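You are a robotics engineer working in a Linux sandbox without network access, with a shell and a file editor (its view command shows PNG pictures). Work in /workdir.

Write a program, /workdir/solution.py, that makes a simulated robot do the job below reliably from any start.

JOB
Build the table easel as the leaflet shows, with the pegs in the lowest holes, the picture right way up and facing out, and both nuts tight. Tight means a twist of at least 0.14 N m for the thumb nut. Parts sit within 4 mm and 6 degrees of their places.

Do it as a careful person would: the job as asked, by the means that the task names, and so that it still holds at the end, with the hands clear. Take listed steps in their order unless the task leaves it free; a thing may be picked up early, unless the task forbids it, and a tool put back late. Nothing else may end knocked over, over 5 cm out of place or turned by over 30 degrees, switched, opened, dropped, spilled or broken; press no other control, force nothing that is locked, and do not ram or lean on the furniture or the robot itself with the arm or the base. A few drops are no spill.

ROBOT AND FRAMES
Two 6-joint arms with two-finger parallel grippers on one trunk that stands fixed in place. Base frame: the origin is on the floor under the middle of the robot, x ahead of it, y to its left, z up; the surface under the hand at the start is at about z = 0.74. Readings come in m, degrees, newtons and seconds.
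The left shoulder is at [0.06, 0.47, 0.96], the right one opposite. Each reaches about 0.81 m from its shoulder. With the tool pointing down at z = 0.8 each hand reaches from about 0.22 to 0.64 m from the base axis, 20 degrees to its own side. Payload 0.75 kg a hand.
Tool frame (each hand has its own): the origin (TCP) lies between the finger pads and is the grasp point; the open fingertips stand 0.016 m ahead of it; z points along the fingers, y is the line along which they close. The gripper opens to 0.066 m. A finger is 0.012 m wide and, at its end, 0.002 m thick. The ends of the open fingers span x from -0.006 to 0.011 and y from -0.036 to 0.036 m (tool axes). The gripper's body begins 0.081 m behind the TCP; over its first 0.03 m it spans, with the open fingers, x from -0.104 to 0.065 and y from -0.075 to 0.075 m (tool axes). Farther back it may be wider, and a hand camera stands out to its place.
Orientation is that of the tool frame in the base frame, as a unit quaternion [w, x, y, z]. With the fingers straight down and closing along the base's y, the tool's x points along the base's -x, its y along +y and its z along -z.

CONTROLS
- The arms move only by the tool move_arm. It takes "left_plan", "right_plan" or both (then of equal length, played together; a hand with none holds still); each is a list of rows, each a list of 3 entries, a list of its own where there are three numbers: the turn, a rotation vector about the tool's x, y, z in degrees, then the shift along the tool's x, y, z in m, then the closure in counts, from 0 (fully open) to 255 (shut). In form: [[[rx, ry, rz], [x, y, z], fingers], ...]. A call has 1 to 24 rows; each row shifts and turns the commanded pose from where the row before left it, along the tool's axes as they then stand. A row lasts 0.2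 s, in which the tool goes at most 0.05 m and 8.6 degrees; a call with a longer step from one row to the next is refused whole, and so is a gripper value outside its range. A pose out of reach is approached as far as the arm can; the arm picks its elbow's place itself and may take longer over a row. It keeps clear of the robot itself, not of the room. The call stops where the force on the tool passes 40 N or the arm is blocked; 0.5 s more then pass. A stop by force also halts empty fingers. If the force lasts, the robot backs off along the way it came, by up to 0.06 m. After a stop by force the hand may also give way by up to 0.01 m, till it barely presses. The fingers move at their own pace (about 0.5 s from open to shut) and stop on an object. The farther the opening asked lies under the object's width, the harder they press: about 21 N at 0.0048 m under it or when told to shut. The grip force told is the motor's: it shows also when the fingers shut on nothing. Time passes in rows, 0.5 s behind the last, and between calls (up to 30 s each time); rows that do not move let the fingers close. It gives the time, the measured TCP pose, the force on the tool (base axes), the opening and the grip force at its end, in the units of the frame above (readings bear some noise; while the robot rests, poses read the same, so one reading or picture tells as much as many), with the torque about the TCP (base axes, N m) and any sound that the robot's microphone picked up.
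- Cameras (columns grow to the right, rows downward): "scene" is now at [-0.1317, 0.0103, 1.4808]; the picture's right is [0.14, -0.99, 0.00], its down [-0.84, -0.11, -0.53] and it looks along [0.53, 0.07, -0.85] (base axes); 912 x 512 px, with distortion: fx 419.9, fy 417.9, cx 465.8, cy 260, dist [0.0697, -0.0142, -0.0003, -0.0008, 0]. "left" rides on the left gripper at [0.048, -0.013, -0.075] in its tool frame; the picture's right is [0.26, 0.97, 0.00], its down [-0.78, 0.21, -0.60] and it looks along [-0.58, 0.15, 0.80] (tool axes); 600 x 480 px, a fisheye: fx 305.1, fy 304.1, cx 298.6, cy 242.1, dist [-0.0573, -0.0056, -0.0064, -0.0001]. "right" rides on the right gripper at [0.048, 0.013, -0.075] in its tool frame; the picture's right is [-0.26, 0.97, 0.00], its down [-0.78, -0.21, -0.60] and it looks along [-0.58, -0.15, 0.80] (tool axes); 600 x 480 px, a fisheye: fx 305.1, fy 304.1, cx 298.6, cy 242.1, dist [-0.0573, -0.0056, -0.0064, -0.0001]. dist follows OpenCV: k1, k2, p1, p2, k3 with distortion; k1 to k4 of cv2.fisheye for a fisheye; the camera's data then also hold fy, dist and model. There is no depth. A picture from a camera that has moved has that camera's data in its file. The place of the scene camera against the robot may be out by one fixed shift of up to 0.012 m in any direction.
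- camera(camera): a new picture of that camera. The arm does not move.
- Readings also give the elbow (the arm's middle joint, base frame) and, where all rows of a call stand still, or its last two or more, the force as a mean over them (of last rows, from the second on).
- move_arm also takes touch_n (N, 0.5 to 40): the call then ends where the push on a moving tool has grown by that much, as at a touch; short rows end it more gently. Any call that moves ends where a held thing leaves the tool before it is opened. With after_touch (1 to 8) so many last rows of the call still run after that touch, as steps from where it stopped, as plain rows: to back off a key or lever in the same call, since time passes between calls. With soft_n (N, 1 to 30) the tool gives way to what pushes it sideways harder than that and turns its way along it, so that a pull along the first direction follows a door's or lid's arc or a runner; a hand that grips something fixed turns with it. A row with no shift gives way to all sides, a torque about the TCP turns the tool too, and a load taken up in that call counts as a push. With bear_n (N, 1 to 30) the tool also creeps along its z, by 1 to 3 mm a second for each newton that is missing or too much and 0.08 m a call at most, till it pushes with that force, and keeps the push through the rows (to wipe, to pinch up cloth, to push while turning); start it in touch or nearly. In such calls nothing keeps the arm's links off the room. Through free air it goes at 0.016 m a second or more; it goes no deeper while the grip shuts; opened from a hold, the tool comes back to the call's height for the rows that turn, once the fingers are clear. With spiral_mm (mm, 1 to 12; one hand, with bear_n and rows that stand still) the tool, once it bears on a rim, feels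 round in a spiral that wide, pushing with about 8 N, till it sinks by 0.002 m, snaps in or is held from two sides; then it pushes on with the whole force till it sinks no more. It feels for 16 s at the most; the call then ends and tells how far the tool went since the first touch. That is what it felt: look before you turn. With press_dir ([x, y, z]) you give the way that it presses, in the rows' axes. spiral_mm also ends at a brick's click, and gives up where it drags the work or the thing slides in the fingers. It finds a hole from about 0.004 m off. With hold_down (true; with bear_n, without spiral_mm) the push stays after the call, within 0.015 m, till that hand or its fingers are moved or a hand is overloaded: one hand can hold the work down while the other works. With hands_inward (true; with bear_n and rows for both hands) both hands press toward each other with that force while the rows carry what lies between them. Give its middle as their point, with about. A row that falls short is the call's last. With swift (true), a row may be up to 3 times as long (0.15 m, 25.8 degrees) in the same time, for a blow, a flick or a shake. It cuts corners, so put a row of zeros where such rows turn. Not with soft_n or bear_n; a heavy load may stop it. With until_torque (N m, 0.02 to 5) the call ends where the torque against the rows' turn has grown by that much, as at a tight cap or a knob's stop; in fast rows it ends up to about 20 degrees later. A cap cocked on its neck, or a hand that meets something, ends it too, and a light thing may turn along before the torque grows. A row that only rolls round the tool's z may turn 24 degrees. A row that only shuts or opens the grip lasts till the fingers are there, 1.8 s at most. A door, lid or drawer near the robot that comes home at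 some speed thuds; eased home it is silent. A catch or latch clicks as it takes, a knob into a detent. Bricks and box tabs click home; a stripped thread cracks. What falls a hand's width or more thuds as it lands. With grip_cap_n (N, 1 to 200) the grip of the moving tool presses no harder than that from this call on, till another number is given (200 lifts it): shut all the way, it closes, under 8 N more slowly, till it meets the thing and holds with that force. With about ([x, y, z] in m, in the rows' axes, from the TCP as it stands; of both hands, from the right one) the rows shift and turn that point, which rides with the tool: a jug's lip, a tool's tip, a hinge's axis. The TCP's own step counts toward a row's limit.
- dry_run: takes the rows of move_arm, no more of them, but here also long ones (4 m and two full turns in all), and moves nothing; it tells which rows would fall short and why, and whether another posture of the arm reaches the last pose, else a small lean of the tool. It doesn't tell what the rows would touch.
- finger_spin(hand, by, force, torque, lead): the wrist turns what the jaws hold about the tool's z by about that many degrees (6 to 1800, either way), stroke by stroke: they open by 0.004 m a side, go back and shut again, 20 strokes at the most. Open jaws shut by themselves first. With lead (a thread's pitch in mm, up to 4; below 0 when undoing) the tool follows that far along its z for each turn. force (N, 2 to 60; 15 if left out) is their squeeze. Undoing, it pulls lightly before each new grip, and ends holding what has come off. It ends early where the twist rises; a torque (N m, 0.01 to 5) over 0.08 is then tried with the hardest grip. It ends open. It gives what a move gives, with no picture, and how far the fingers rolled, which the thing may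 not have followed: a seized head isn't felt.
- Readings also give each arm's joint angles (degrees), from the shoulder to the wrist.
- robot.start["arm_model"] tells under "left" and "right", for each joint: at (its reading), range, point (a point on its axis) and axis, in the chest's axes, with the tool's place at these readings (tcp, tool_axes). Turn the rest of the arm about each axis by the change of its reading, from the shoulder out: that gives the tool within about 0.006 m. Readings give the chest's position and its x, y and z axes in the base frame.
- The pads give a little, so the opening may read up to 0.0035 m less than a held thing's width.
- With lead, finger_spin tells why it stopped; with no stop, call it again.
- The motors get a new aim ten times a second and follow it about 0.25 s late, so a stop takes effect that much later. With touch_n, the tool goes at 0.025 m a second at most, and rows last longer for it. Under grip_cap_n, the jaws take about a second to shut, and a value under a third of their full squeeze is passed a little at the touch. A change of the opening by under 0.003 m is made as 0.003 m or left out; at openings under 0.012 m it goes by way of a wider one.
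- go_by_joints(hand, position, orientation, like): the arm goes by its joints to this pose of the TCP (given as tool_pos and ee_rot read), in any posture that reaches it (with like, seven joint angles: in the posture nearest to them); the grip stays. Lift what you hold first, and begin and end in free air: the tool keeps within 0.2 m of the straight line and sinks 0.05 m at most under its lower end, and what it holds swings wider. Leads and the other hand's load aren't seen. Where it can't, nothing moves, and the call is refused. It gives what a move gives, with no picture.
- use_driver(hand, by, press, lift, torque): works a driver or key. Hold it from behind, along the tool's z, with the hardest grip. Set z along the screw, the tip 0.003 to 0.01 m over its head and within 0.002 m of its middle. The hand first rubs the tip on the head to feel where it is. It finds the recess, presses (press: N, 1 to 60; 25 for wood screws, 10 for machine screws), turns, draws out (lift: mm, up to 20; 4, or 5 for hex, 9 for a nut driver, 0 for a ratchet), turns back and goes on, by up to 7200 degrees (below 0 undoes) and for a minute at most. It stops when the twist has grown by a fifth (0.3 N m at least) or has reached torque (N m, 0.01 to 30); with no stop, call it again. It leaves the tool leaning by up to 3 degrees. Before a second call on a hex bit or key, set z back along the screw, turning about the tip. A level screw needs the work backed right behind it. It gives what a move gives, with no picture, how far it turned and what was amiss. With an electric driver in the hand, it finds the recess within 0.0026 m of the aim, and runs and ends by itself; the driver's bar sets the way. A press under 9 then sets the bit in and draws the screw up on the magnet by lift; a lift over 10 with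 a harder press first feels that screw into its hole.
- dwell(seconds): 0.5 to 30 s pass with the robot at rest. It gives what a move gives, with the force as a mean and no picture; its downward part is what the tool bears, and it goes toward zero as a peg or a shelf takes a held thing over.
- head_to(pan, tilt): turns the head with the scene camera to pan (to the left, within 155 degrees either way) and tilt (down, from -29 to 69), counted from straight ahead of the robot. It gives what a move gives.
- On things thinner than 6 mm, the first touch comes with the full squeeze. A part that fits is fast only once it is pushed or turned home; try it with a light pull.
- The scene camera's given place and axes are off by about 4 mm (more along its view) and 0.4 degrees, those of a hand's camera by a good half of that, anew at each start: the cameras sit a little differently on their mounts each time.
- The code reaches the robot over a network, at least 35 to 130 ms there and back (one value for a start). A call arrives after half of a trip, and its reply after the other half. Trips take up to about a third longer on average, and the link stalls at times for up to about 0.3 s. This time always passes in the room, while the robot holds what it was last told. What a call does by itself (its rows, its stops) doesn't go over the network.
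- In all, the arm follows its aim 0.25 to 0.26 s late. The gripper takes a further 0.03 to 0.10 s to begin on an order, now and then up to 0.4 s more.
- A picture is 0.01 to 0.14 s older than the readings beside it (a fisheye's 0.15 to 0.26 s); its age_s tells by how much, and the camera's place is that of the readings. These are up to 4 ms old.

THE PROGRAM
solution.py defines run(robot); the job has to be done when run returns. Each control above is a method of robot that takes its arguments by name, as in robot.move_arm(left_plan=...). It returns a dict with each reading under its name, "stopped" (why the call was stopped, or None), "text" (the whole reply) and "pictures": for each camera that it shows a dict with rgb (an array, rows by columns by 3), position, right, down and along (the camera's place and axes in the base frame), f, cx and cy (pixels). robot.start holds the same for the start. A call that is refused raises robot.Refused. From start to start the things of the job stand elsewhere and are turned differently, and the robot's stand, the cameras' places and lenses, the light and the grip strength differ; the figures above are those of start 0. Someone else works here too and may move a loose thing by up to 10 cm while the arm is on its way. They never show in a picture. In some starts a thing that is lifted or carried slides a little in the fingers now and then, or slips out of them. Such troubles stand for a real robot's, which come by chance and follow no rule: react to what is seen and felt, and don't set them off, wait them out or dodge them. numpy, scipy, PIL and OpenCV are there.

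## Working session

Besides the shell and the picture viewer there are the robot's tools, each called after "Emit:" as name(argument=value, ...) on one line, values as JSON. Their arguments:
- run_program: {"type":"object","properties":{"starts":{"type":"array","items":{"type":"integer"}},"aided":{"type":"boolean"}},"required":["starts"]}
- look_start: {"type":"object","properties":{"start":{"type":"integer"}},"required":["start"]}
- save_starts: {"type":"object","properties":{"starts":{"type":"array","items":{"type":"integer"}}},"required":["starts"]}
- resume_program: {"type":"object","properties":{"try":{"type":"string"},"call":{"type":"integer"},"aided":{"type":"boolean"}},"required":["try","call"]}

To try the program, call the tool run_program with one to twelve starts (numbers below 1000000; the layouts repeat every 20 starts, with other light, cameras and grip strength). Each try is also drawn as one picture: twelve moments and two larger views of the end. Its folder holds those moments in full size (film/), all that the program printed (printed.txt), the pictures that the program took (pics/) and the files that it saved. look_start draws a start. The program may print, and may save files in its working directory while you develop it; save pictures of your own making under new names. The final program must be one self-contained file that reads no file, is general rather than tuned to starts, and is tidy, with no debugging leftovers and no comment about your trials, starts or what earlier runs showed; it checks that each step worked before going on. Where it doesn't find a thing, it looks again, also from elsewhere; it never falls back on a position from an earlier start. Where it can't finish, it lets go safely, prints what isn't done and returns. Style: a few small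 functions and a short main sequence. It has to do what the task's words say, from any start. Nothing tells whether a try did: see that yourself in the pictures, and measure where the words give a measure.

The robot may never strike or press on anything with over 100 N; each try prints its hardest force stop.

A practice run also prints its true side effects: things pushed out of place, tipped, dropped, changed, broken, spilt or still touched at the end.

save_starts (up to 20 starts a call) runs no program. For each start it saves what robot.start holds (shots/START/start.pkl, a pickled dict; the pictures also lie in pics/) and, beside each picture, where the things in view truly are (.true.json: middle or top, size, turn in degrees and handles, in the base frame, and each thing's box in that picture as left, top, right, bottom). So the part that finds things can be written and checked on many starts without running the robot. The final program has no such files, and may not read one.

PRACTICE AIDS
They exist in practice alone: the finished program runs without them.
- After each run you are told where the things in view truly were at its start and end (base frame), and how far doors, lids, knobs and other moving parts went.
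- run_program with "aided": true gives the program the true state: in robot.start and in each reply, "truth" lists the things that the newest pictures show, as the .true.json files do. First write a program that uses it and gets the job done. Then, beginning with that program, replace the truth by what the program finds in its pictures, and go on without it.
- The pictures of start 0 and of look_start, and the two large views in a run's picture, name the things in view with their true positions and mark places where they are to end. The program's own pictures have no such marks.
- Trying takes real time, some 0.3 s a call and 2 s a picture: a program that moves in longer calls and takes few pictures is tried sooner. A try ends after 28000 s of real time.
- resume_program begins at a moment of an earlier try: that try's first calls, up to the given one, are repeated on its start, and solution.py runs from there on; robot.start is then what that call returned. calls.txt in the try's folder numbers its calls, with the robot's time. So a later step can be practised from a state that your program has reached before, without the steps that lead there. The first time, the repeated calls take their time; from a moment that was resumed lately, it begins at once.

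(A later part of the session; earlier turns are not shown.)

```bash
cd /workdir/src; cat c_see.py d_move.py
```

```text
# ---------------------------------------------------------------- estimation

BLURS = (6, 3.5, 2, 1.2)


class Frame:
    """A pose relative to a parent. All frames share one vector of errors and its covariance."""
    every, error, cov = [], np.zeros(0), np.zeros((0, 0))

    def __init__(self, parent, nominal, sigma=0, shape=None):
        self.slot, self.shape = slice(len(Frame.error), len(Frame.error) + 6), shape
        Frame.every.append(self)
        Frame.error, Frame.cov = np.pad(Frame.error, (0, 6)), np.pad(Frame.cov, (0, 6))
        self.put(parent, nominal, sigma)

    def put(self, parent, nominal, sigma):
        self.parent, self.nominal = parent, nominal
        self.forget(0, sigma)

    def lay(self, parent, nominal, sigma):
        """The same, with sigma along the parent's axes and about the shape's middle."""
        self.put(parent, nominal, 0)
        back, middle = nominal[:3, :3].T, self.shape.middle
        root = np.block([[back, np.cross(middle, back.T).T * RAD], [np.zeros((3, 3)), back]]) * sigma
        Frame.cov[self.slot, self.slot] = root @ root.T

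    def rebase(self):
        """Takes the present estimate as the nominal pose."""
        self.nominal = self.nominal @ self.offset
        Frame.error[self.slot] = 0

    def forget(self, kept, sigma=0):
        """Keeps only this share of what is known about the frame's error."""
        kept = np.ones(6) * kept
        Frame.error[self.slot] *= kept
        Frame.cov[self.slot] *= kept[:, None]
        Frame.cov[:, self.slot] *= kept
        self.loosen(np.sqrt(1 - kept ** 2) * sigma)

    def loosen(self, sigma):
        Frame.cov[self.slot, self.slot] += np.diag(np.ones(6) * np.square(sigma))

    @property
    def offset(self):
        return pose(*Frame.error[self.slot].reshape(2, 3))

    @property
    def T(self):
        return (self.parent.T if self.parent else np.eye(4)) @ self.nominal @ self.offset

    def lever(self):
        """The frame's shift (at the world's origin) and spin for a unit of each error."""
        lever = self.parent.lever() if self.parent else np.zeros((6, len(Frame.error)))
        R, origin = self.T[:3, :3], self.T[:3, 3]
        lever[:, self.slot] = np.block([[R, np.cross(origin, R.T).T * RAD], [np.zeros((3, 3)), R]])
        return lever


def planes(placed):
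    """The faces of (shape, pose) pairs in the world, and where each solid's faces begin."""
    solids = [faces @ inv(T) for shape, T in placed for faces in shape.solids]
    return np.vstack(solids).astype(np.float32), np.cumsum([0] + [len(s) for s in solids[:-1]])


def hidden(points, eye, faces, starts):
    """Which points have a solid between them and the eye."""
    a = (faces @ np.r_[eye, 1] + 0.4)[:, None].astype(np.float32)
    b = faces[:, :3] @ points.T.astype(np.float32) + faces[:, 3:] + 0.4
    crossing = a / (a - b + 1e-9)
    enter = np.maximum.reduceat(np.where(a > 0, np.where(b < 0, crossing, 2), 0), starts)
    leave = np.minimum.reduceat(np.where((a <= 0) & (b > 0), crossing, 1), starts)
    return (enter < leave).any(0)


def camera_pose(picture):
    return aimed(np.multiply(picture["position"], 1000), picture["along"], picture["down"])


class View:
    """A picture, with the camera that took it and the robot's links that may block it."""

    def __init__(self, picture, eye, blockers):
        self.picture, self.eye, self.blockers, self.fixed = picture, eye, blockers, None
        self.size = np.array(picture["rgb"].shape[1::-1])

    @cached_property
    def image(self):
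        return cv2.GaussianBlur((self.picture["rgb"].astype(np.float32) / 255) ** 1.8, (0, 0), 0.7)

    @cached_property
    def ridges(self):
        """For each blur and each of eight directions, how much stronger the edges are than around them."""
        gx, gy = (cv2.Sobel(self.image ** 0.6, -1, *order) / 8 for order in ((1, 0), (0, 1)))
        xx, xy, yy = (np.einsum("ijk,ijk->ij", a, b) for a, b in ((gx, gx), (gx, gy), (gy, gy)))
        angles, maps = np.arange(8, dtype=np.float32) * np.pi / 8, {}
        rises = [np.sqrt(abs(xx * c * c + 2 * xy * c * s + yy * s * s)) for c, s in zip(np.cos(angles), np.sin(angles))]
        for blur in BLURS:
            smooth = [cv2.GaussianBlur(250 * rise / (rise + 0.03), (0, 0), blur) for rise in rises]
            maps[blur] = np.stack([(m - cv2.blur(m, (int(5 * blur) * 2 + 1,) * 2)).clip(-127, 127).astype(np.int8) for m in smooth])
        return maps

    def fix(self):
        """Keeps the view usable after the arms have moved."""
        self.fixed = self.eye.T, [(link.shape, link.T) for link in self.blockers]
        return self

    @property
    def T(self):
        return self.fixed[0] if self.fixed else self.eye.T

    def project(self, points):
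        p, (x, y, z) = self.picture, np.moveaxis(at(inv(self.T), points), -1, 0)
        d, r = p["dist"], np.hypot(x, y) + 1e-9
        angle = np.minimum(np.arctan2(r, z), 1.3)
        if p.get("model") == "fisheye":
            scale = angle * np.polyval([*d[::-1], 1], angle ** 2) / r
        else:
            scale = np.tan(angle) * np.polyval([d[4], d[1], d[0], 1], np.tan(angle) ** 2) / r
        return np.stack([p["f"] * x * scale + p["cx"], p["fy"] * y * scale + p["cy"]], -1)

    def shows(self, points, others):
        """Which points are in the picture and not hidden by the robot or the other (shape, pose) pairs."""
        pixels, T = self.project(points), self.T
        ok = ((pixels > 4) & (pixels < self.size - 5)).all(1) & (unit(points - T[:3, 3]) @ T[:3, 2] > 0.55)
        links = self.fixed[1] if self.fixed else [(link.shape, link.T) for link in self.blockers]
        ok[ok] = ~hidden(points[ok], T[:3, 3], *planes(links + others))
        return ok

    def edges(self, bodies, scene):
        """For each body in view, the indices of its visible edge samples. A black one does not show before the robot."""
        others, found = [(body.shape, body.T) for body in scene], {}
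        facing = [np.flatnonzero(body.shape.outline(at(inv(body.T), self.T[:3, 3]))) for body in bodies]
        shown = self.shows(np.vstack([at(b.T, b.shape.points[k]) for b, k in zip(bodies, facing)]), others)
        for body, k, ok in zip(bodies, facing, np.split(shown, np.cumsum([len(k) for k in facing]))):
            if body.shape.black:
                ok &= self.shows(1.6 * at(body.T, body.shape.points[k]) - 0.6 * self.T[:3, 3], [])
            if ok.sum() > 4:
                found[body] = k[ok]
        return found

    def predict(self, body, k):
        """Pixels of edge samples, the edges' normals, and how the pixels move with the errors."""
        T = body.T
        points = at(T, body.shape.points[k])
        pixels = self.project(points)
        slope = np.stack([self.project(points + 0.01 * axis) - pixels for axis in (X, Y, Z)], 2) * 100
        normals = unit(np.einsum("nij,nj->ni", slope, body.shape.along[k] @ T[:3, :3].T))[:, ::-1] * (1, -1)
        lever = body.lever() - (0 if self.fixed else self.eye.lever())
        return pixels, normals, np.concatenate([slope, np.cross(points[:, None], slope) * RAD], 2), lever

    def nearest_edges(self, pixels, normals, reach):
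        """How far along each normal the nearest edge lies, and how clear it is (0 to 1)."""
        across, colours = np.arange(-reach - 1.5, reach + 2)[:, None] * normals[:, None], 0
        for aside in (-1.2, 0, 1.2):
            spots = ((pixels + aside * normals[:, ::-1] * (1, -1))[:, None] + across).astype(np.float32)
            colours = colours + cv2.remap(self.image, spots, None, cv2.INTER_LINEAR, borderMode=cv2.BORDER_REPLICATE) / 3
        rise = norm(np.diff(colours, axis=1), axis=2)
        a, b, c = rise[:, :-2], rise[:, 1:-1], rise[:, 2:]
        offset = np.arange(-reach, reach + 1) + np.clip(0.5 * (a - c) / np.minimum(a - 2 * b + c, -1e-6), -0.5, 0.5)
        contrast = b / (colours[:, 1:-2] + colours[:, 2:-1] + 0.01).mean(2) ** 0.45
        clear = np.where((b >= a) & (b > c) & (contrast > 0.013), contrast / (contrast + 0.045), 0)
        best = np.arange(len(pixels)), (clear * np.exp(-(offset / reach) ** 2)).argmax(1)
        return offset[best], clear[best]

    def edge_strength(self, pixels, normals, blur):
        """How much the edges across these normals stand out at these pixels."""
        direction = np.rint(np.arctan2(normals[..., 1], normals[..., 0]) / np.pi * 8).astype(int) % 8
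        u, v = (np.rint(pixels[..., k].clip(0, self.size[k] - 1)).astype(np.int16) for k in (0, 1))
        return self.ridges[blur][direction, v, u]


def search(views, bodies, scene):
    """Sets the errors to the random draw that best lays the bodies' edges on those in the pictures."""
    prior, basis = Frame.error.copy(), None
    for blur in BLURS + BLURS[-1:]:
        samples = []
        for view in views:
            found = view.edges(bodies, scene)
            share = 350 / len(views) / max(1, sum(map(len, found.values())))
            for body, k in found.items():
                pixels, normals, slope, lever = view.predict(body, rng.permutation(k)[:int(len(k) * share) + 1])
                samples.append((view, pixels, normals, slope @ lever))
        if not samples:
            return
        if basis is None:
            variance, axes = np.linalg.eigh(Frame.cov)
            root, motion = axes * np.sqrt(variance.clip(0)), np.vstack([s[3] for s in samples])
            _, spread, axes = np.linalg.svd(np.vstack(motion @ root) / len(motion) ** 0.5, full_matrices=False)
            if spread[0] < 1.2:
                return
            basis, spread = root @ axes[spread > 0.4].T, spread[spread > 0.4]
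            draws, best = np.zeros((1, len(spread))), 0
        if blur > 2 and blur > spread[0]:
            continue
        jitter = 1.1 if len(draws) == 1 else np.minimum(0.4, 1.3 * blur / spread) * rng.uniform(0.2, 1, (2000, 1))
        noise = rng.normal(size=(8000 if len(draws) == 1 else 2000, len(spread))) * jitter
        draws = np.vstack([draws, draws[rng.integers(len(draws), size=len(noise))] + noise])
        steps = (draws - best).astype(np.float32)
        score = sum(view.edge_strength(np.float32(pixels) + np.tensordot(steps, np.float32(motion @ basis), (1, 2)), normals, blur).sum(1)
                    for view, pixels, normals, motion in samples)
        draws = draws[np.argsort(0.004 * score.max() * (draws ** 2).sum(1) - score)[:20]]
        best = draws[0]
        Frame.error = prior + basis @ best


def fit(views, bodies, scene):
    """Updates all frames from the pictures. Gives each body's share of matched edges and their number."""
    prior = Frame.error.copy()
    search(views, bodies, scene)
    for reach in (4, 3, 2, 2):
        info, pull, tally = 0 * Frame.cov, 0 * prior, {body: np.zeros(2) for body in bodies}
        for view in views:
            for body, k in view.edges(bodies, scene).items():
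                pixels, normals, slope, lever = view.predict(body, k)
                miss, clear = view.nearest_edges(pixels, normals, reach)
                matched = (abs(miss) < reach / 2) & (clear > 0)
                tally[body] += matched.sum(), len(k)
                weight = clear / (1 + (3 * miss / reach) ** 2) * (matched.mean() > 0.3)
                weight *= min(1, 30 / (weight.sum() + 1e-9)) / (reach / 4) ** 2
                rows = np.einsum("ni,nij->nj", normals, slope)
                info += lever.T @ (rows.T * weight @ rows) @ lever
                pull += lever.T @ (rows.T @ (weight * miss))
        cov = np.linalg.solve(np.eye(len(prior)) + Frame.cov @ info, Frame.cov)
        Frame.error = prior + cov @ (pull + info @ (Frame.error - prior))
    Frame.cov = (cov + cov.T) / 2
    return {body: (hits / max(n, 1), n) for body, (hits, n) in tally.items()}


def refit(views, bodies, scene, doubts):
    """Fits bodies whose frames may have moved by these sigmas or, if that fits clearly better, by some times more.
    Gives their matched share; a poor match changes nothing."""
    start, results = (Frame.error.copy(), Frame.cov.copy()), []
    for scale in (1, 3, 8):
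        Frame.error, Frame.cov = map(np.copy, start)
        for frame, sigma in doubts:
            frame.loosen(np.multiply(sigma, scale))
        prior = Frame.error.copy(), Frame.cov.copy()
        shares, counts = np.transpose(list(fit(views, bodies, scene).values()))
        share = (shares @ counts + 6) / (counts.sum() + 10)
        if scale == 1 or share > 0.68:
            results.append((share - 0.04 * scale ** 0.5, share, (Frame.error, Frame.cov) if share > 0.45 else prior))
        if share > 0.76 or not doubts:
            break
    _, share, (Frame.error, Frame.cov) = max(results, key=lambda result: result[0])
    return share
# ---------------------------------------------------------------- the arms

WOBBLE = (0.6, 0.6, 0.6, 0.12, 0.12, 0.12)
SWING = np.array([9, 9, 7, 4, 5, 3])
OPEN, PAD = 66.0, np.array([3.8, 0, 16.4])


class Obstacles:
    """A snapshot of (shape, pose) pairs to keep clear of."""

    def __init__(self, placed):
        self.faces, self.starts = planes(placed)
        self.points = np.vstack([at(T, shape.probes) for shape, T in placed]).astype(np.float32)

    def gap(self, placed):
        """The least distance to these (shape, pose) pairs, up to 30 mm."""
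        points = np.vstack([at(T, shape.probes) for shape, T in placed]).astype(np.float32)
        near = self.points[((self.points > points.min(0) - 30) & (self.points < points.max(0) + 30)).all(1)]
        return min(np.maximum.reduceat(faces[:, :3] @ spots.T + faces[:, 3:], starts).min(initial=30)
                   for spots, (faces, starts) in ((points, (self.faces, self.starts)), (near, planes(placed))))


def slack(q):
    """How many degrees the joints are from their limits and the palm from the forearm. A straight elbow is unsteady."""
    return min((q - LOW).min(), (HIGH - q).min(), HIGH[4] + 25 * np.cos(q[5] * RAD) - q[4], (q[2] - 14) / 5)


class Arm:
    def __init__(self, cell, name, side):
        self.cell, self.name, self.side = cell, name, side
        self.mount = pose((60, 470 * side, 960))
        self.links = [Frame(None, self.mount, (5, 5, 2, 0.1, 0.1, 0))]
        for (_, axis), sigma, shape in zip(LINKS, (1.5, 0.8, 0.8, 4, 2, 2), (None, UPPER_ARM, FOREARM, None, None, None)):
            self.links.append(Frame(self.links[-1], pose(), np.r_[0, 0, 0, axis * sigma], shape))
        self.hand = Frame(self.links[-1], pose(), WOBBLE, PALM)
        self.jaws = [Frame(self.hand, pose(), 0, shape) for shape in FINGERS + KNUCKLES]
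        self.bulk = [self.links[2], self.links[3], self.hand] + self.jaws
        self.q, self.held, self.opening, self.trim = np.zeros(6), None, OPEN, np.zeros((2, 6))
        self.strained = False
        self.read(cell.robot.start)
        seat = inv(self.hand.T) @ camera_pose(cell.robot.start["pictures"][name])
        self.eye = Frame(self.hand, seat, (2.5, 2.5, 2.5, 0.25, 0.25, 0.25))
        self.clasp = Frame(self.hand, pose(PAD - Z * 5))
        self.stalk = Frame(self.hand, pose(Y * seat[1, 3]), 0, STALK)

    def read(self, reply):
        """Takes over the readings; the tool's position refines the rounded joint angles."""
        self.angles = reply[self.name + "_joint angles"]
        q = np.delete(self.angles, 2) * np.where([1, 0, 0, 1, 0, 1], -self.side, 1)
        poses = chain(self.mount, q)
        J, miss = jacobian(poses, poses[-1][:3, 3])[0], np.multiply(reply[self.name + "_tool_pos"], 1000) - poses[-1][:3, 3]
        q = q + J.T @ np.linalg.solve(J @ J.T + 20 * np.eye(3), miss)
        self.hand.forget(np.exp(-norm(q - self.q) / 40), WOBBLE)
        self.q, self.width = q, reply[self.name + "_grip_width"] * 1000
        self.squeeze, self.torque = reply[self.name + "_grip_force"], reply[self.name + "_wrist_torque"]
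        for link, (offset, axis), angle in zip(self.links[1:], LINKS, q):
            link.nominal = pose(offset, axis * angle)
        for jaw, side in zip(self.jaws, (1, -1, 1, -1)):
            jaw.nominal = pose(Y * side * self.width / 2)

    @property
    def bias(self):
        """What the joints' true angles have over their readings."""
        return np.array([Frame.error[link.slot][3:].sum() for link in self.links[1:]])

    def solve(self, T):
        """The joint readings at which the tool truly has this pose, or None."""
        q = inverse(inv(self.links[0].T) @ T @ inv(self.hand.offset))
        return None if q is None or slack(q - self.bias) < 0 else q - self.bias

    def tool(self, q):
        return chain(self.links[0].T, q + self.bias)[-1] @ self.hand.offset

    def grasper(self, T, width):
        """The (shape, pose) pairs of the hand at this pose and opening."""
        jaws = [(jaw.shape, T @ pose(Y * side * width / 2)) for jaw, side in zip(self.jaws, (1, -1, 1, -1))]
        return [(PALM, T), (STALK, T @ self.stalk.nominal)] + jaws

    def body(self, q, width, load=None):
        """The same with the forearm, at these readings, and with a load given in the tool's frame."""
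        poses = chain(self.links[0].T, q + self.bias)
        T = poses[-1] @ self.hand.offset
        return [(FOREARM, poses[2])] + self.grasper(T, width) + ([(load[0], T @ load[1])] if load else [])

    @property
    def load(self):
        return self.held and (self.held.shape, inv(self.hand.T) @ self.held.T)

    def lead(self, q, way):
        """How far the aim has to lie ahead of joints that move this way, for their sag and friction."""
        poses = chain(pose(), q * (0, 1, 1, 1, 1, 1))
        weight = 0.008 * poses[2][0, 3] + 0.011 * at(poses[5], -Z * 140)[0]
        sag = np.array([0, -0.15 * weight, -0.1, 0, 0, 0])
        friction = np.array([0.15, 0.15 + 0.17 * abs(weight), 0.4, 0.25, 0.25, 0.25])
        return sag + self.trim[0] + way * (friction + self.trim[1])

    def anchor(self):
        """Commands the present pose outright, so that the aim from which the rows count is known."""
        T = chain(self.mount, self.q + self.lead(self.q, np.zeros(6)))[-1]
        position, (x, y, z, w) = T[:3, 3].round(1), Rotation.from_matrix(T[:3, :3]).as_quat().round(4)
        self.aim = pose(position, Rotation.from_quat([x, y, z, w]).as_rotvec() / RAD)
        with suppress(self.cell.robot.Refused):
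            self.cell.note(self.cell.robot.go_by_joints(hand=self.name, position=(position / 1000).tolist(),
                                                        orientation=[w, x, y, z], like=self.angles))

    def rows_to(self, q, way):
        """Rows that bring the aim there; they are rounded as the robot rounds them."""
        goal, rows = chain(self.mount, q + self.lead(q, way))[-1], []
        step = inv(self.aim) @ goal
        for left in range(int(max(norm(step[:3, 3]) / 45, norm(spin_of(step)) / 8)) + 1, 0, -1):
            step = inv(self.aim) @ goal
            spin, shift = (spin_of(step) / left).round(2), (step[:3, 3] / left).round(1)
            self.aim = self.aim @ pose(shift, spin)
            rows.append([spin.tolist(), (shift / 1000).tolist(), self.closure])
        return rows

    @property
    def closure(self):
        return int(np.clip(round(255 * (1 - self.opening / OPEN)), 0, 255))

    def send(self, rows, **options):
        for first in range(0, len(rows), 24):
            reply = self.cell.note(self.cell.robot.move_arm(**{self.name + "_plan": rows[first:first + 24]}, **options))
            if reply["stopped"] or "now the measured" in reply["text"]:
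                self.aim = chain(self.mount, self.q)[-1]
                raise Trouble(f"the {self.name} arm was stopped: {reply['stopped']}")

    def drive(self, path, learn=False):
        """Follows joint waypoints, one for each row. With learn, the way is free and the miss trims the lead."""
        rows, last, way = [], self.q, np.zeros(6)
        for q in path:
            moving = abs(q - last) * SWING > 0.3
            new = np.where(moving, np.sign(q - last), way)
            if len(path) > 1 and new[1] != way[1]:
                rows += self.rows_to(last, new)
            last, way = np.where(moving, q, last), new
            rows += self.rows_to(last, way)
        self.strained = True
        self.send(rows)
        if learn:
            miss = np.clip(last - self.q, -0.6, 0.6) * 0.2
            self.trim = np.clip(self.trim * 0.97 + [miss * abs(way), miss * way], -0.8, 0.8)

    def follow(self, poses, learn=False):
        path = [self.solve(T) for T in poses]
        if any(q is None for q in path):
            raise Trouble(f"the {self.name} arm does not reach")
        self.drive(path, learn)

    def slide(self, T, pace=8, learn=False):
        self.follow(line(self.hand.T, T, pace), learn)

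    def nudge(self, T, point, learn=False):
        """A short move of this point of the tool. The shoulder sticks and slips, so the other joints stand in for it."""
        q = self.solve(T)
        if q is None or norm(at(T, point) - at(self.hand.T, point)) > 12:
            return self.slide(T, learn=learn)
        poses = chain(self.mount, q)
        shift, spin = jacobian(poses, at(poses[-1], point))
        J = np.vstack([shift, spin * 0.3])
        spared = np.insert(np.linalg.lstsq(np.delete(J, 1, 1), J[:, 1], rcond=None)[0], 1, -1) * (q[1] - self.q[1])
        self.drive([q + spared * (norm(spin @ spared) < 1 and abs(spared).max() < 3)], learn)

    def settle(self, T, point, within, tries=6):
        """Moves the tool through free air till this point of it is where the pose would have it."""
        for _ in range(tries):
            if norm(at(self.hand.T, point) - at(T, point)) < within and norm(spin_of(inv(T) @ self.hand.T)) < 1.2:
                return
            self.nudge(T, point, learn=True)

    def rest(self):
        """Takes the strain off the joints, so that they do not creep."""
        if self.strained:
            self.strained = False
            self.send(self.rows_to(self.q, np.zeros(6)))

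    def grip(self, opening, force=200):
        self.opening = opening
        self.send([[[0, 0, 0], [0, 0, 0], self.closure]], grip_cap_n=force)

    def hold(self, part, grasp):
        """Takes the part as gripped. The pads centre and square it; only along them may it be off the planned grasp."""
        miss, self.held = inv(self.clasp.nominal) @ inv(self.hand.T) @ part.T @ grasp @ self.clasp.nominal, part
        self.clasp.forget(0, (0.3, 0.3, 0.3, 0.6, 0.3, 0.6))
        part.put(self.clasp, pose(miss[:3, 3] * (1, 0, 1), spin_of(miss) * Y) @ inv(grasp @ self.clasp.nominal), 0)

    def route(self, goal):
        """Joint waypoints of a free way to the goal, from two random trees."""
        obstacles, load = self.cell.obstacles(self, self.held), self.load
        ends = [(q, obstacles.gap(self.body(q, self.width, load))) for q in (self.q, goal)]

        def free(a, b):
            for q in rng.permutation(np.linspace(a, b, int(norm((b - a) * SWING) / 14) + 2)[1:]):
                margin = min([16] + [gap - 2 + norm((q - end) * SWING) / 12 for end, gap in ends])
                if slack(q) < min(0, slack(self.q)) or obstacles.gap(self.body(q, self.width, load)) < margin:
                    return False
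            return True

        trees, path = ([[self.q]], [[goal]]), [self.q, goal] if free(self.q, goal) else None
        for attempt in range(0 if path else 600):
            own, other = trees[attempt % 2], trees[1 - attempt % 2]
            stem = own[rng.integers(len(own))]
            q = stem[-1] + rng.random() * 0.5 * (other[0][0] - stem[-1]) + rng.normal((0, -40, -20, 0, 0, 0), 70) / SWING
            if free(stem[-1], q):
                own.append(stem + [q])
                twig = min(other, key=lambda t: norm((t[-1] - q) * SWING))
                if free(q, twig[-1]):
                    path = (own[-1] + twig[::-1])[::-1 if attempt % 2 else 1]
                    break
        if not path:
            raise Trouble(f"no free way for the {self.name} arm")
        for k in range(len(path) - 2, 0, -1):
            if free(path[k - 1], path[k + 1]):
                del path[k]
        return path

    def travel(self, goal):
        if goal is None:
            raise Trouble(f"the {self.name} arm does not reach")
        path, pace = self.route(goal), 22 if self.held else 32
        self.drive([q for a, b in zip(path, path[1:]) for q in np.linspace(a, b, int(norm((b - a) * SWING) / pace) + 2)[1:]])
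        self.drive([goal], learn=True)

    def visit(self, goals):
        """Goes to the first of these postures to which there is a way."""
        for goal in goals[:4]:
            with suppress(Trouble):
                return self.travel(goal)
```

```bash
cd /workdir/src; cat e_world.py f_find.py g_plan.py
```

```text
# ---------------------------------------------------------------- the work place

PLATFORM = Shape([box((-200, 182), (-700, 700), (600, 835))] + pair(drum(85, 836, 930, 8) + X * 60, 470), spacing=25)
SURROUNDINGS = Shape([box((-200, 600), (-900, 700), (-60, -9)), box((205, 315), (-255, -115), (-9, 18)),
                      box((-200, 200), (-900, -470), (-9, 70)), box((-500, 600), (670, 800), (-9, 700)),
                      box((480, 600), (-900, 700), (-9, 700)), box((-100, 600), (-900, 700), (660, 700)),
                      np.vstack([box((180, 450), (-50, 520), [-9]), box((235, 450), (-50, 520), [265])])], spacing=25)
SNUG = (0.6, 0.6, 0.2, 0.2, 0.2, 0.3)


class Cell:
    """The robot and what it knows of the things before it."""

    def __init__(self, robot):
        self.robot, self.lenses = robot, robot.start["pictures"]
        self.left, self.right = self.arms = Arm(self, "left", 1), Arm(self, "right", -1)
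        self.head = Frame(None, camera_pose(self.lenses["scene"]), (6, 6, 6, 0.35, 0.35, 0.35))
        self.platform = Frame(None, pose(), 0, PLATFORM)
        self.board = board = Frame(None, pose((420, 0, 749)), (70, 50, 1, 0, 0, 2), BOARD)
        self.base = Frame(board, pose(X * 30), SNUG, BASE)
        self.stand = Frame(self.base, BEAM @ pose(-Z * MORTISE_DEPTH))
        self.uprights = [Frame(board, pose((125, y, 20), -Y * 90), 0.3, UPRIGHT) for y in (165, 215)]
        self.pegs = [Frame(board, pose((35.5, y, 27.8), -Y * 94), (0.4, 0.4, 0.6, 1, 1.5, 0), PEG) for y in (287, 343)]
        self.clamp = Frame(board, pose((-3.5, -265, 9.5)), SNUG, CLAMP)
        self.canvas = Frame(board, pose((125, -265, 0)), SNUG, CANVAS)
        self.scene = [board, self.base, self.clamp, self.canvas] + self.uprights + self.pegs
        self.ledge, self.rail, self.pot, *self.nuts = [Frame(board, pose(), 0, s) for s in (LEDGE, RAIL, POT, NUT, NUT)]
        self.taken_from, self.views = None, []

    def note(self, reply):
        for arm in self.arms:
            arm.read(reply)
        return reply

    @property
    def easel(self):
        return [part for part in self.scene if part.parent in (self.base, self.stand, *self.uprights)]

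    @property
    def holder(self):
        return next((arm for arm in self.arms if arm.held), None)

    def other(self, arm):
        return self.right if arm is self.left else self.left

    def obstacles(self, arm, *ignored, also=()):
        """What this arm has to keep clear of; with no arm, only the things."""
        things = self.scene + [self.platform] + (self.other(arm).bulk + [self.other(arm).stalk] if arm else [])
        return Obstacles([(t.shape, t.T) for t in things if t not in ignored] + [(SURROUNDINGS, self.board.T), *also])

    def view(self, arm=None):
        """A new picture from an arm's camera or from the head."""
        name = arm.name if arm else "scene"
        picture = self.robot.camera(camera=name)["pictures"][name]
        blockers = self.left.bulk + self.right.bulk + [a.stalk for a in self.arms if a is not arm] + [self.platform]
        return View(picture, arm.eye if arm else self.head, blockers)

    def look(self, arms, *groups):
        """Takes pictures with these arms; fits these (bodies, doubts) in turn, then all the other things."""
        for arm in arms:
            arm.rest()
        views = [self.view(arm) for arm in arms]
        shares = [refit(views, bodies, self.scene, doubts) for bodies, doubts in groups]
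        fit(views, [b for b in self.scene if not any(b in bodies for bodies, _ in groups)], self.scene)
        self.views = [view.fix() for view in views]
        return shares

    def viewpoints(self, arm, point, distances, obstacles, margin, count):
        """Free postures from which the arm's camera has the point in the clear part of its picture."""
        seat, found = inv(arm.hand.T) @ arm.eye.T, []
        sight = inv(aimed(seat[:3, 3], (-0.33, -seat[1, 3] / 130, 0.94), Y))
        for _ in range(150 * count):
            back = unit(rng.normal(size=3) * 0.8 + Z * 0.4 + unit(arm.mount[:3, 3] - point) * 0.7)
            q = arm.solve(aimed(point + back * rng.uniform(*distances), rng.normal(-back, 0.12), rng.normal(size=3)) @ sight)
            if back[2] > -0.1 and q is not None and slack(q) > 4 and obstacles.gap(arm.body(q, OPEN)) > margin:
                view = View(self.lenses[arm.name], None, None)
                view.fixed = arm.tool(q) @ seat, [p for p in arm.body(q, OPEN) if p[0] is not STALK] + [(b.shape, b.T) for b in self.other(arm).bulk]
                found.append((q, view))
                if len(found) == count:
                    break
        return found

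    def park(self, arm):
        home = arm.solve(aimed((290, 490 * arm.side, 1010), (0.1, 0, -1), Y))
        if abs(arm.q - home).max() > 4:
            arm.travel(home)




# ---------------------------------------------------------------- finding things

FLAT = np.zeros(3)
RESTS = {BASE: [(FLAT, 0)], LEDGE: [(FLAT, 0)], CANVAS: [(FLAT, 0)], CLAMP: [(FLAT, 9.5), (Y * 7, 2.5)],
         RAIL: [(FLAT, 0), (FLAT, 9), (Y * 90, 11)], POT: [(FLAT, 0), (Y * 87, 21)], PEG: [(Y * 90, 8)],
         NUT: [(FLAT, 0), (X * 180, 15), (Y * 90, 13.5)],
         UPRIGHT: [(spin, height) for spin in (Y * 90, np.full(3, 69.28)) for height in (8, 20)]}


def guesses(cell, shape, views, centre, reach):
    """Resting poses round the centre (in the board's frame), the likeliest first."""
    board, found, steps = cell.board.T, [], np.arange(-reach, reach + 1, 5.0)
    spots = np.array([(x, y, -9 * (abs(x) > 165 or abs(y) > 405)) for x in steps + centre[0] for y in steps + centre[1]])
    for spin, height in RESTS[shape]:
        round_ = shape in (POT, NUT) and not spin[1]
        for yaw in [0] if round_ else np.arange(0, 360, np.clip(500 / np.ptp(shape.corners, axis=0).max(), 4, 20)):
            T, score = pose(Z * height, Z * yaw) @ turn(spin), 0
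            T = pose(-at(T, shape.middle) * (1, 1, 0)) @ T
            for view in views:
                k = np.flatnonzero(shape.outline(at(inv(board @ pose((*centre[:2], 0)) @ T), view.T[:3, 3])))
                k = k[np.linspace(0, len(k) - 1, 40).astype(int)]
                points = at(board, at(T, shape.points[k]) + spots[:, None])
                pixels = view.project(points)
                along = view.project(points + shape.along[k] @ (board @ T)[:3, :3].T) - pixels
                score += view.edge_strength(pixels, along[..., ::-1] * (1, -1), 2).mean(1)
            found += [(score[k], pose(spots[k]) @ T) for k in np.argsort(-score)[:40 if round_ else 3]]
    return [T for _, T in sorted(found, key=lambda f: -f[0])]


def locate(cell, part, views, centre, reach):
    """Tries to make out a part round the centre, lying flat or else tilted, and puts it in the scene."""
    shape, obstacles, tried, best = part.shape, cell.obstacles(None, cell.board), [], (0.66, None, None)
    tilt = 14 if shape in (POT, NUT, PEG) else 3
    for T in guesses(cell, shape, views, centre, reach):
        if len(tried) == 8:
            break
        alike = any(norm(at(T, shape.corners) - at(old, shape.corners), axis=1).max() < 12 for old in tried)
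        taken = any(norm(at(other.T, other.shape.middle) - at(cell.board.T @ T, shape.middle)) < 18 for other in cell.scene[1:])
        if not alike and not taken and obstacles.gap([(shape, cell.board.T @ pose(Z * 4) @ T)]) > -5:
            tried.append(T)
            for sigma, doubt in (((4, 4, 0.5, 0.5, 0.5, 3), 0), ((4, 4, 4, tilt, tilt, 3), 0.06)):
                part.lay(cell.board, T, sigma)
                share, count = fit(views, [part], cell.scene + [part])[part]
                if share * count / (count + 25) - doubt > best[0]:
                    best = share * count / (count + 25) - doubt, inv(cell.board.T) @ part.T, np.minimum(sigma, (1.5,) * 3 + (3, 3, 1))
    if best[1] is not None:
        part.lay(cell.board, *best[1:])
        fit(views, [part], cell.scene + [part])
        cell.scene.append(part)
    log('locate',names(cell)[part],round(best[0],2),six(inv(cell.board.T)@part.T))
    return part in cell.scene


def seek(cell, part, centre, reach):
    """Looks for a part round the centre from ever new sides."""
    if part in cell.scene:
        cell.scene.remove(part)
    point, views, last = at(cell.board.T, (*centre[:2], 0)), [], inv(cell.board.T) @ part.T
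    arm = min((a for a in cell.arms if not a.held), key=lambda a: norm(a.mount[:3, 3] - point))
    spots = point + rng.uniform(-reach, reach, (300, 3)) * (1, 1, 0) + Z * 8
    worth, others = np.exp(-(norm(spots - point, axis=1) / reach) ** 2), [(b.shape, b.T) for b in cell.scene]
    cell.park(cell.other(arm))
    arm.grip(OPEN)
    for _ in range(6):
        choice = cell.viewpoints(arm, rng.choice(spots, p=worth / worth.sum()), (190, 330), cell.obstacles(arm), 29, 25)
        ranked = sorted(choice, key=lambda c: -worth @ c[1].shows(spots, others) * (c[1].T[2, 3] > 900)
                        * min([norm(c[1].T[:3, 3] - view.T[:3, 3]) for view in views] + [120]))
        arm.visit([q for q, _ in ranked])
        cell.look([arm])
        views += cell.views
        worth = worth * np.where(views[-1].shows(spots, others), 0.5, 1)
        if len(views) > 1 and locate(cell, part, views[-3:], centre, reach):
            return
    part.put(cell.board, last, 0)
    raise Trouble("it is not to be found")


def calibrate(cell, arm):
    """Looks at the board from six unlike postures, which shows the arm's true geometry."""
    been, views = [], []
    for y, distances in zip((130, 200, 60, 300, 20, 260), [(330, 380)] * 2 + [(220, 320)] * 4):
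        choice = cell.viewpoints(arm, at(cell.board.T, Y * y * arm.side), distances, cell.obstacles(arm), 29, 25)
        ranked = sorted(choice, key=lambda c: -min([norm(c[0] - old) for old in been] + [60]) * (c[1].T[2, 2] < -0.4)
                        * sum(map(len, c[1].edges(cell.scene, cell.scene).values())) ** 0.5)
        arm.visit([q for q, _ in ranked])
        been.append(arm.q)
        cell.look([arm], (arm.jaws[:2], []))
        views += cell.views
    return views


def survey(cell):
    """Calibrates the arms and finds the parts that have no fixed place on the board."""
    fit([cell.view()], cell.scene, cell.scene)
    for arm in cell.arms:
        arm.anchor()
        cell.park(arm)
    loose = {cell.left: [(cell.pot, (0, 340, 0), 150)] + [(nut, (-50, 340, 0), 130) for nut in cell.nuts],
             cell.right: [(cell.ledge, (-100, -265, 0), 70), (cell.rail, (60, -265, 0), 70)]}
    for arm, parts in loose.items():
        views = calibrate(cell, arm)
        for part, centre, reach in parts:
            views.sort(key=lambda view: -unit(at(inv(view.T) @ cell.board.T, centre))[2])
            if not locate(cell, part, views[:4], centre, reach):
                seek(cell, part, centre, reach)
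        cell.park(arm)


# ---------------------------------------------------------------- planning

Grasp = namedtuple("Grasp", "T width cost")


def pinches(points, closing, toward, leans, width, reach, sides=(1, -1), cost=0):
    """Grasps as tool poses in a part's frame. The fingertips pass the point by reach; the middle is best."""
    return [Grasp(aimed(point, at(turn(closing * lean), toward), closing * side) @ pose(Z * reach - PAD), width,
                  cost + abs(point[1]) / 30) for point, lean, side in product(points, leans, sides)]


TILTS = np.r_[-75:76:15, -52, 52, -67, 67]
GRASPS = {
    UPRIGHT: [g for closing, toward, side in ((Y, X, -1), (X, Y, 1))
              for g in pinches([Z * 100, Z * 135], closing, toward, range(-45, 46, 15), 16, 5, [side])],
    PEG: pinches([Z * 11], Y, -Z, range(0, 91, 15), 16, 4),
    POT: pinches([Z * 34], Y, -Z, range(0, 61, 15), 45.5, 5) + pinches([Z * 30], Y, -Z, range(75, 121, 15), 45.5, 5, cost=2),
    NUT: pinches([Z * 11], Y, -Z, range(0, 91, 6), 27.5, 4),
    LEDGE: pinches(box([-10.3], range(-90, 91, 15), [9]), X, -Z, TILTS, 53, 3)
    + pinches(box([-10.3], (-45, 0, 45), [10]), unit(X - Z * 0.12), -Z - X * 0.12, [0], 53, 3, cost=3),
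    CLAMP: pinches(box([-8.5], range(-75, 76, 15), [7]), X, -Z, TILTS, 49, 3),
    RAIL: pinches(box([0], range(-70, 71, 14), [7]), X, -Z, TILTS, 22, 3) + pinches([Z * 6], Z, X, TILTS, 12, 4),
    CANVAS: pinches(box([0], (-80, -25, 0, 25, 80), [112]), X, -Z, TILTS, 15, 4),
}
ROUND = [turn(Z * angle) for angle in range(0, 360, 15)]
ALIKE = {UPRIGHT: ROUND[::12], PEG: ROUND, POT: ROUND, NUT: ROUND, LEDGE: ROUND[:1], CLAMP: ROUND[:1], CANVAS: ROUND[:1],
         RAIL: ROUND[::12] + [T @ pose(Z * 12, X * 180) for T in ROUND[::12]]}


def best_turn(arm, obstacles, shape, grasp, T, way):
    """The cost of a grasp at a part that is at T and moves by way, and the cheapest of the part's symmetries."""
    options, best = [], (np.inf, None)
    for S in ALIKE[shape]:
        tool = T @ S @ grasp.T
        if arm.solve(tool) is not None:
            postures = [arm.solve(P) for P in (tool, tool @ pose(-Z * 35), pose(way / 2) @ tool, pose(way) @ tool)]
            if all(q is not None for q in postures):
                options.append((40 / (min(map(slack, postures)) + 1), S, postures))
    for cost, S, postures in sorted(options, key=lambda option: option[0]):
        worst = 0
        for q in postures:
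            if cost + worst < best[0]:
                body = arm.body(q, grasp.width + 9)
                bulk, jaws = obstacles.gap(body[:3]), obstacles.gap(body[3:])
                worst = max(worst, 50 / bulk + 10 / jaws if min(bulk / 2, jaws) > 1.5 else np.inf)
        if cost + worst < best[0]:
            best = cost + worst, S
    return best


def way_out(obstacles, part):
    """The straight move that frees a part: a peg leaves its hole lengthwise, all else goes up."""
    if part.shape is PEG and obstacles.gap([(PEG, part.T)]) < -2:
        return part.T[:3, 2] * 32
    return Z * 40


def meeting(giver, taker, obstacles, shape, first, second):
    """The cost of passing a part between these two grasps, and the pose in the air where that is done."""
    best = np.inf, None
    hands = Obstacles(giver.grasper(first.T, first.width + 12) + giver.grasper(first.T @ pose(-Z * 20), first.width + 12))
    gap = min(hands.gap(taker.grasper(second.T @ pose(-Z * back), second.width + 16)) for back in (0, 20))
    for _ in range(40 if gap > 3 else 0):
        wanted = [rng.normal((0.4, -0.8 * arm.side, -0.3), 0.35) for arm in (giver, taker)]
        spot, axes = rng.uniform((240, -130, 900), (460, 130, 1130)), [first.T[:3, 2], rng.normal(second.T[:3, 2], 0.2)]
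        T = aimed(spot, np.subtract(*wanted), np.add(*wanted)) @ inv(aimed(first.T[:3, 3], np.subtract(*axes), np.add(*axes)))
        postures = [(arm, arm.solve(T @ grasp.T @ pose(-Z * back))) for arm, grasp in ((giver, first), (taker, second)) for back in (0, 40)]
        if all(q is not None for _, q in postures):
            cost = 60 / (min(slack(q) for _, q in postures) + 1) + 20 / gap
            if cost < best[0] and all(obstacles.gap(arm.body(q, OPEN) + [(shape, T)]) > 25 for arm, q in postures):
                best = cost, T
    return best


def plan(cell, part, goal, way):
    """How to get a part to its goal: an (arm, grasp), or two of them and the pose where the part is passed."""
    shape, obstacles, picks, places = part.shape, cell.obstacles(None, part), {}, {}
    holder = cell.holder
    if holder:
        picks[holder, None] = grasp = Grasp(inv(holder.load[1]), holder.width, 0)
        cost, S = best_turn(holder, obstacles, shape, grasp, goal, way)
        if S is not None:
            return cost, [(holder, grasp)], None
    for arm, (k, grasp) in product(cell.arms, enumerate(GRASPS[shape])):
        cost, S = (0, None) if holder else best_turn(arm, obstacles, shape, grasp, part.T, way_out(obstacles, part))
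        if S is not None:
            picks[arm, k] = Grasp(S @ grasp.T, grasp.width, cost + grasp.cost)
        cost, S = best_turn(arm, obstacles, shape, grasp, goal, way)
        if S is not None:
            places[arm, k] = grasp._replace(cost=cost + grasp.cost)
    plans = [(grasp.cost + places[key].cost, [(key[0], grasp)], None) for key, grasp in picks.items() if key in places]
    passes = [(first.cost + second.cost + 8 + rng.random(), giver, first, taker, second._replace(T=S @ second.T))
              for ((giver, _), first), ((taker, _), second) in product(picks.items(), places.items())
              if giver is not taker for S in ALIKE[shape] * (4 if holder else 1)]
    for tried, (cost, giver, first, taker, second) in enumerate(sorted(passes, key=lambda option: option[0])[:3000]):
        if plans and (tried > 300 or cost > min(option[0] for option in plans)):
            break
        extra, T = meeting(giver, taker, obstacles, shape, first, second)
        if T is not None:
            plans.append((cost + extra, [(giver, first), (taker, second)], T))
    if not plans:
        raise Trouble("no grasp serves")
    return min(plans, key=lambda option: option[0])
```

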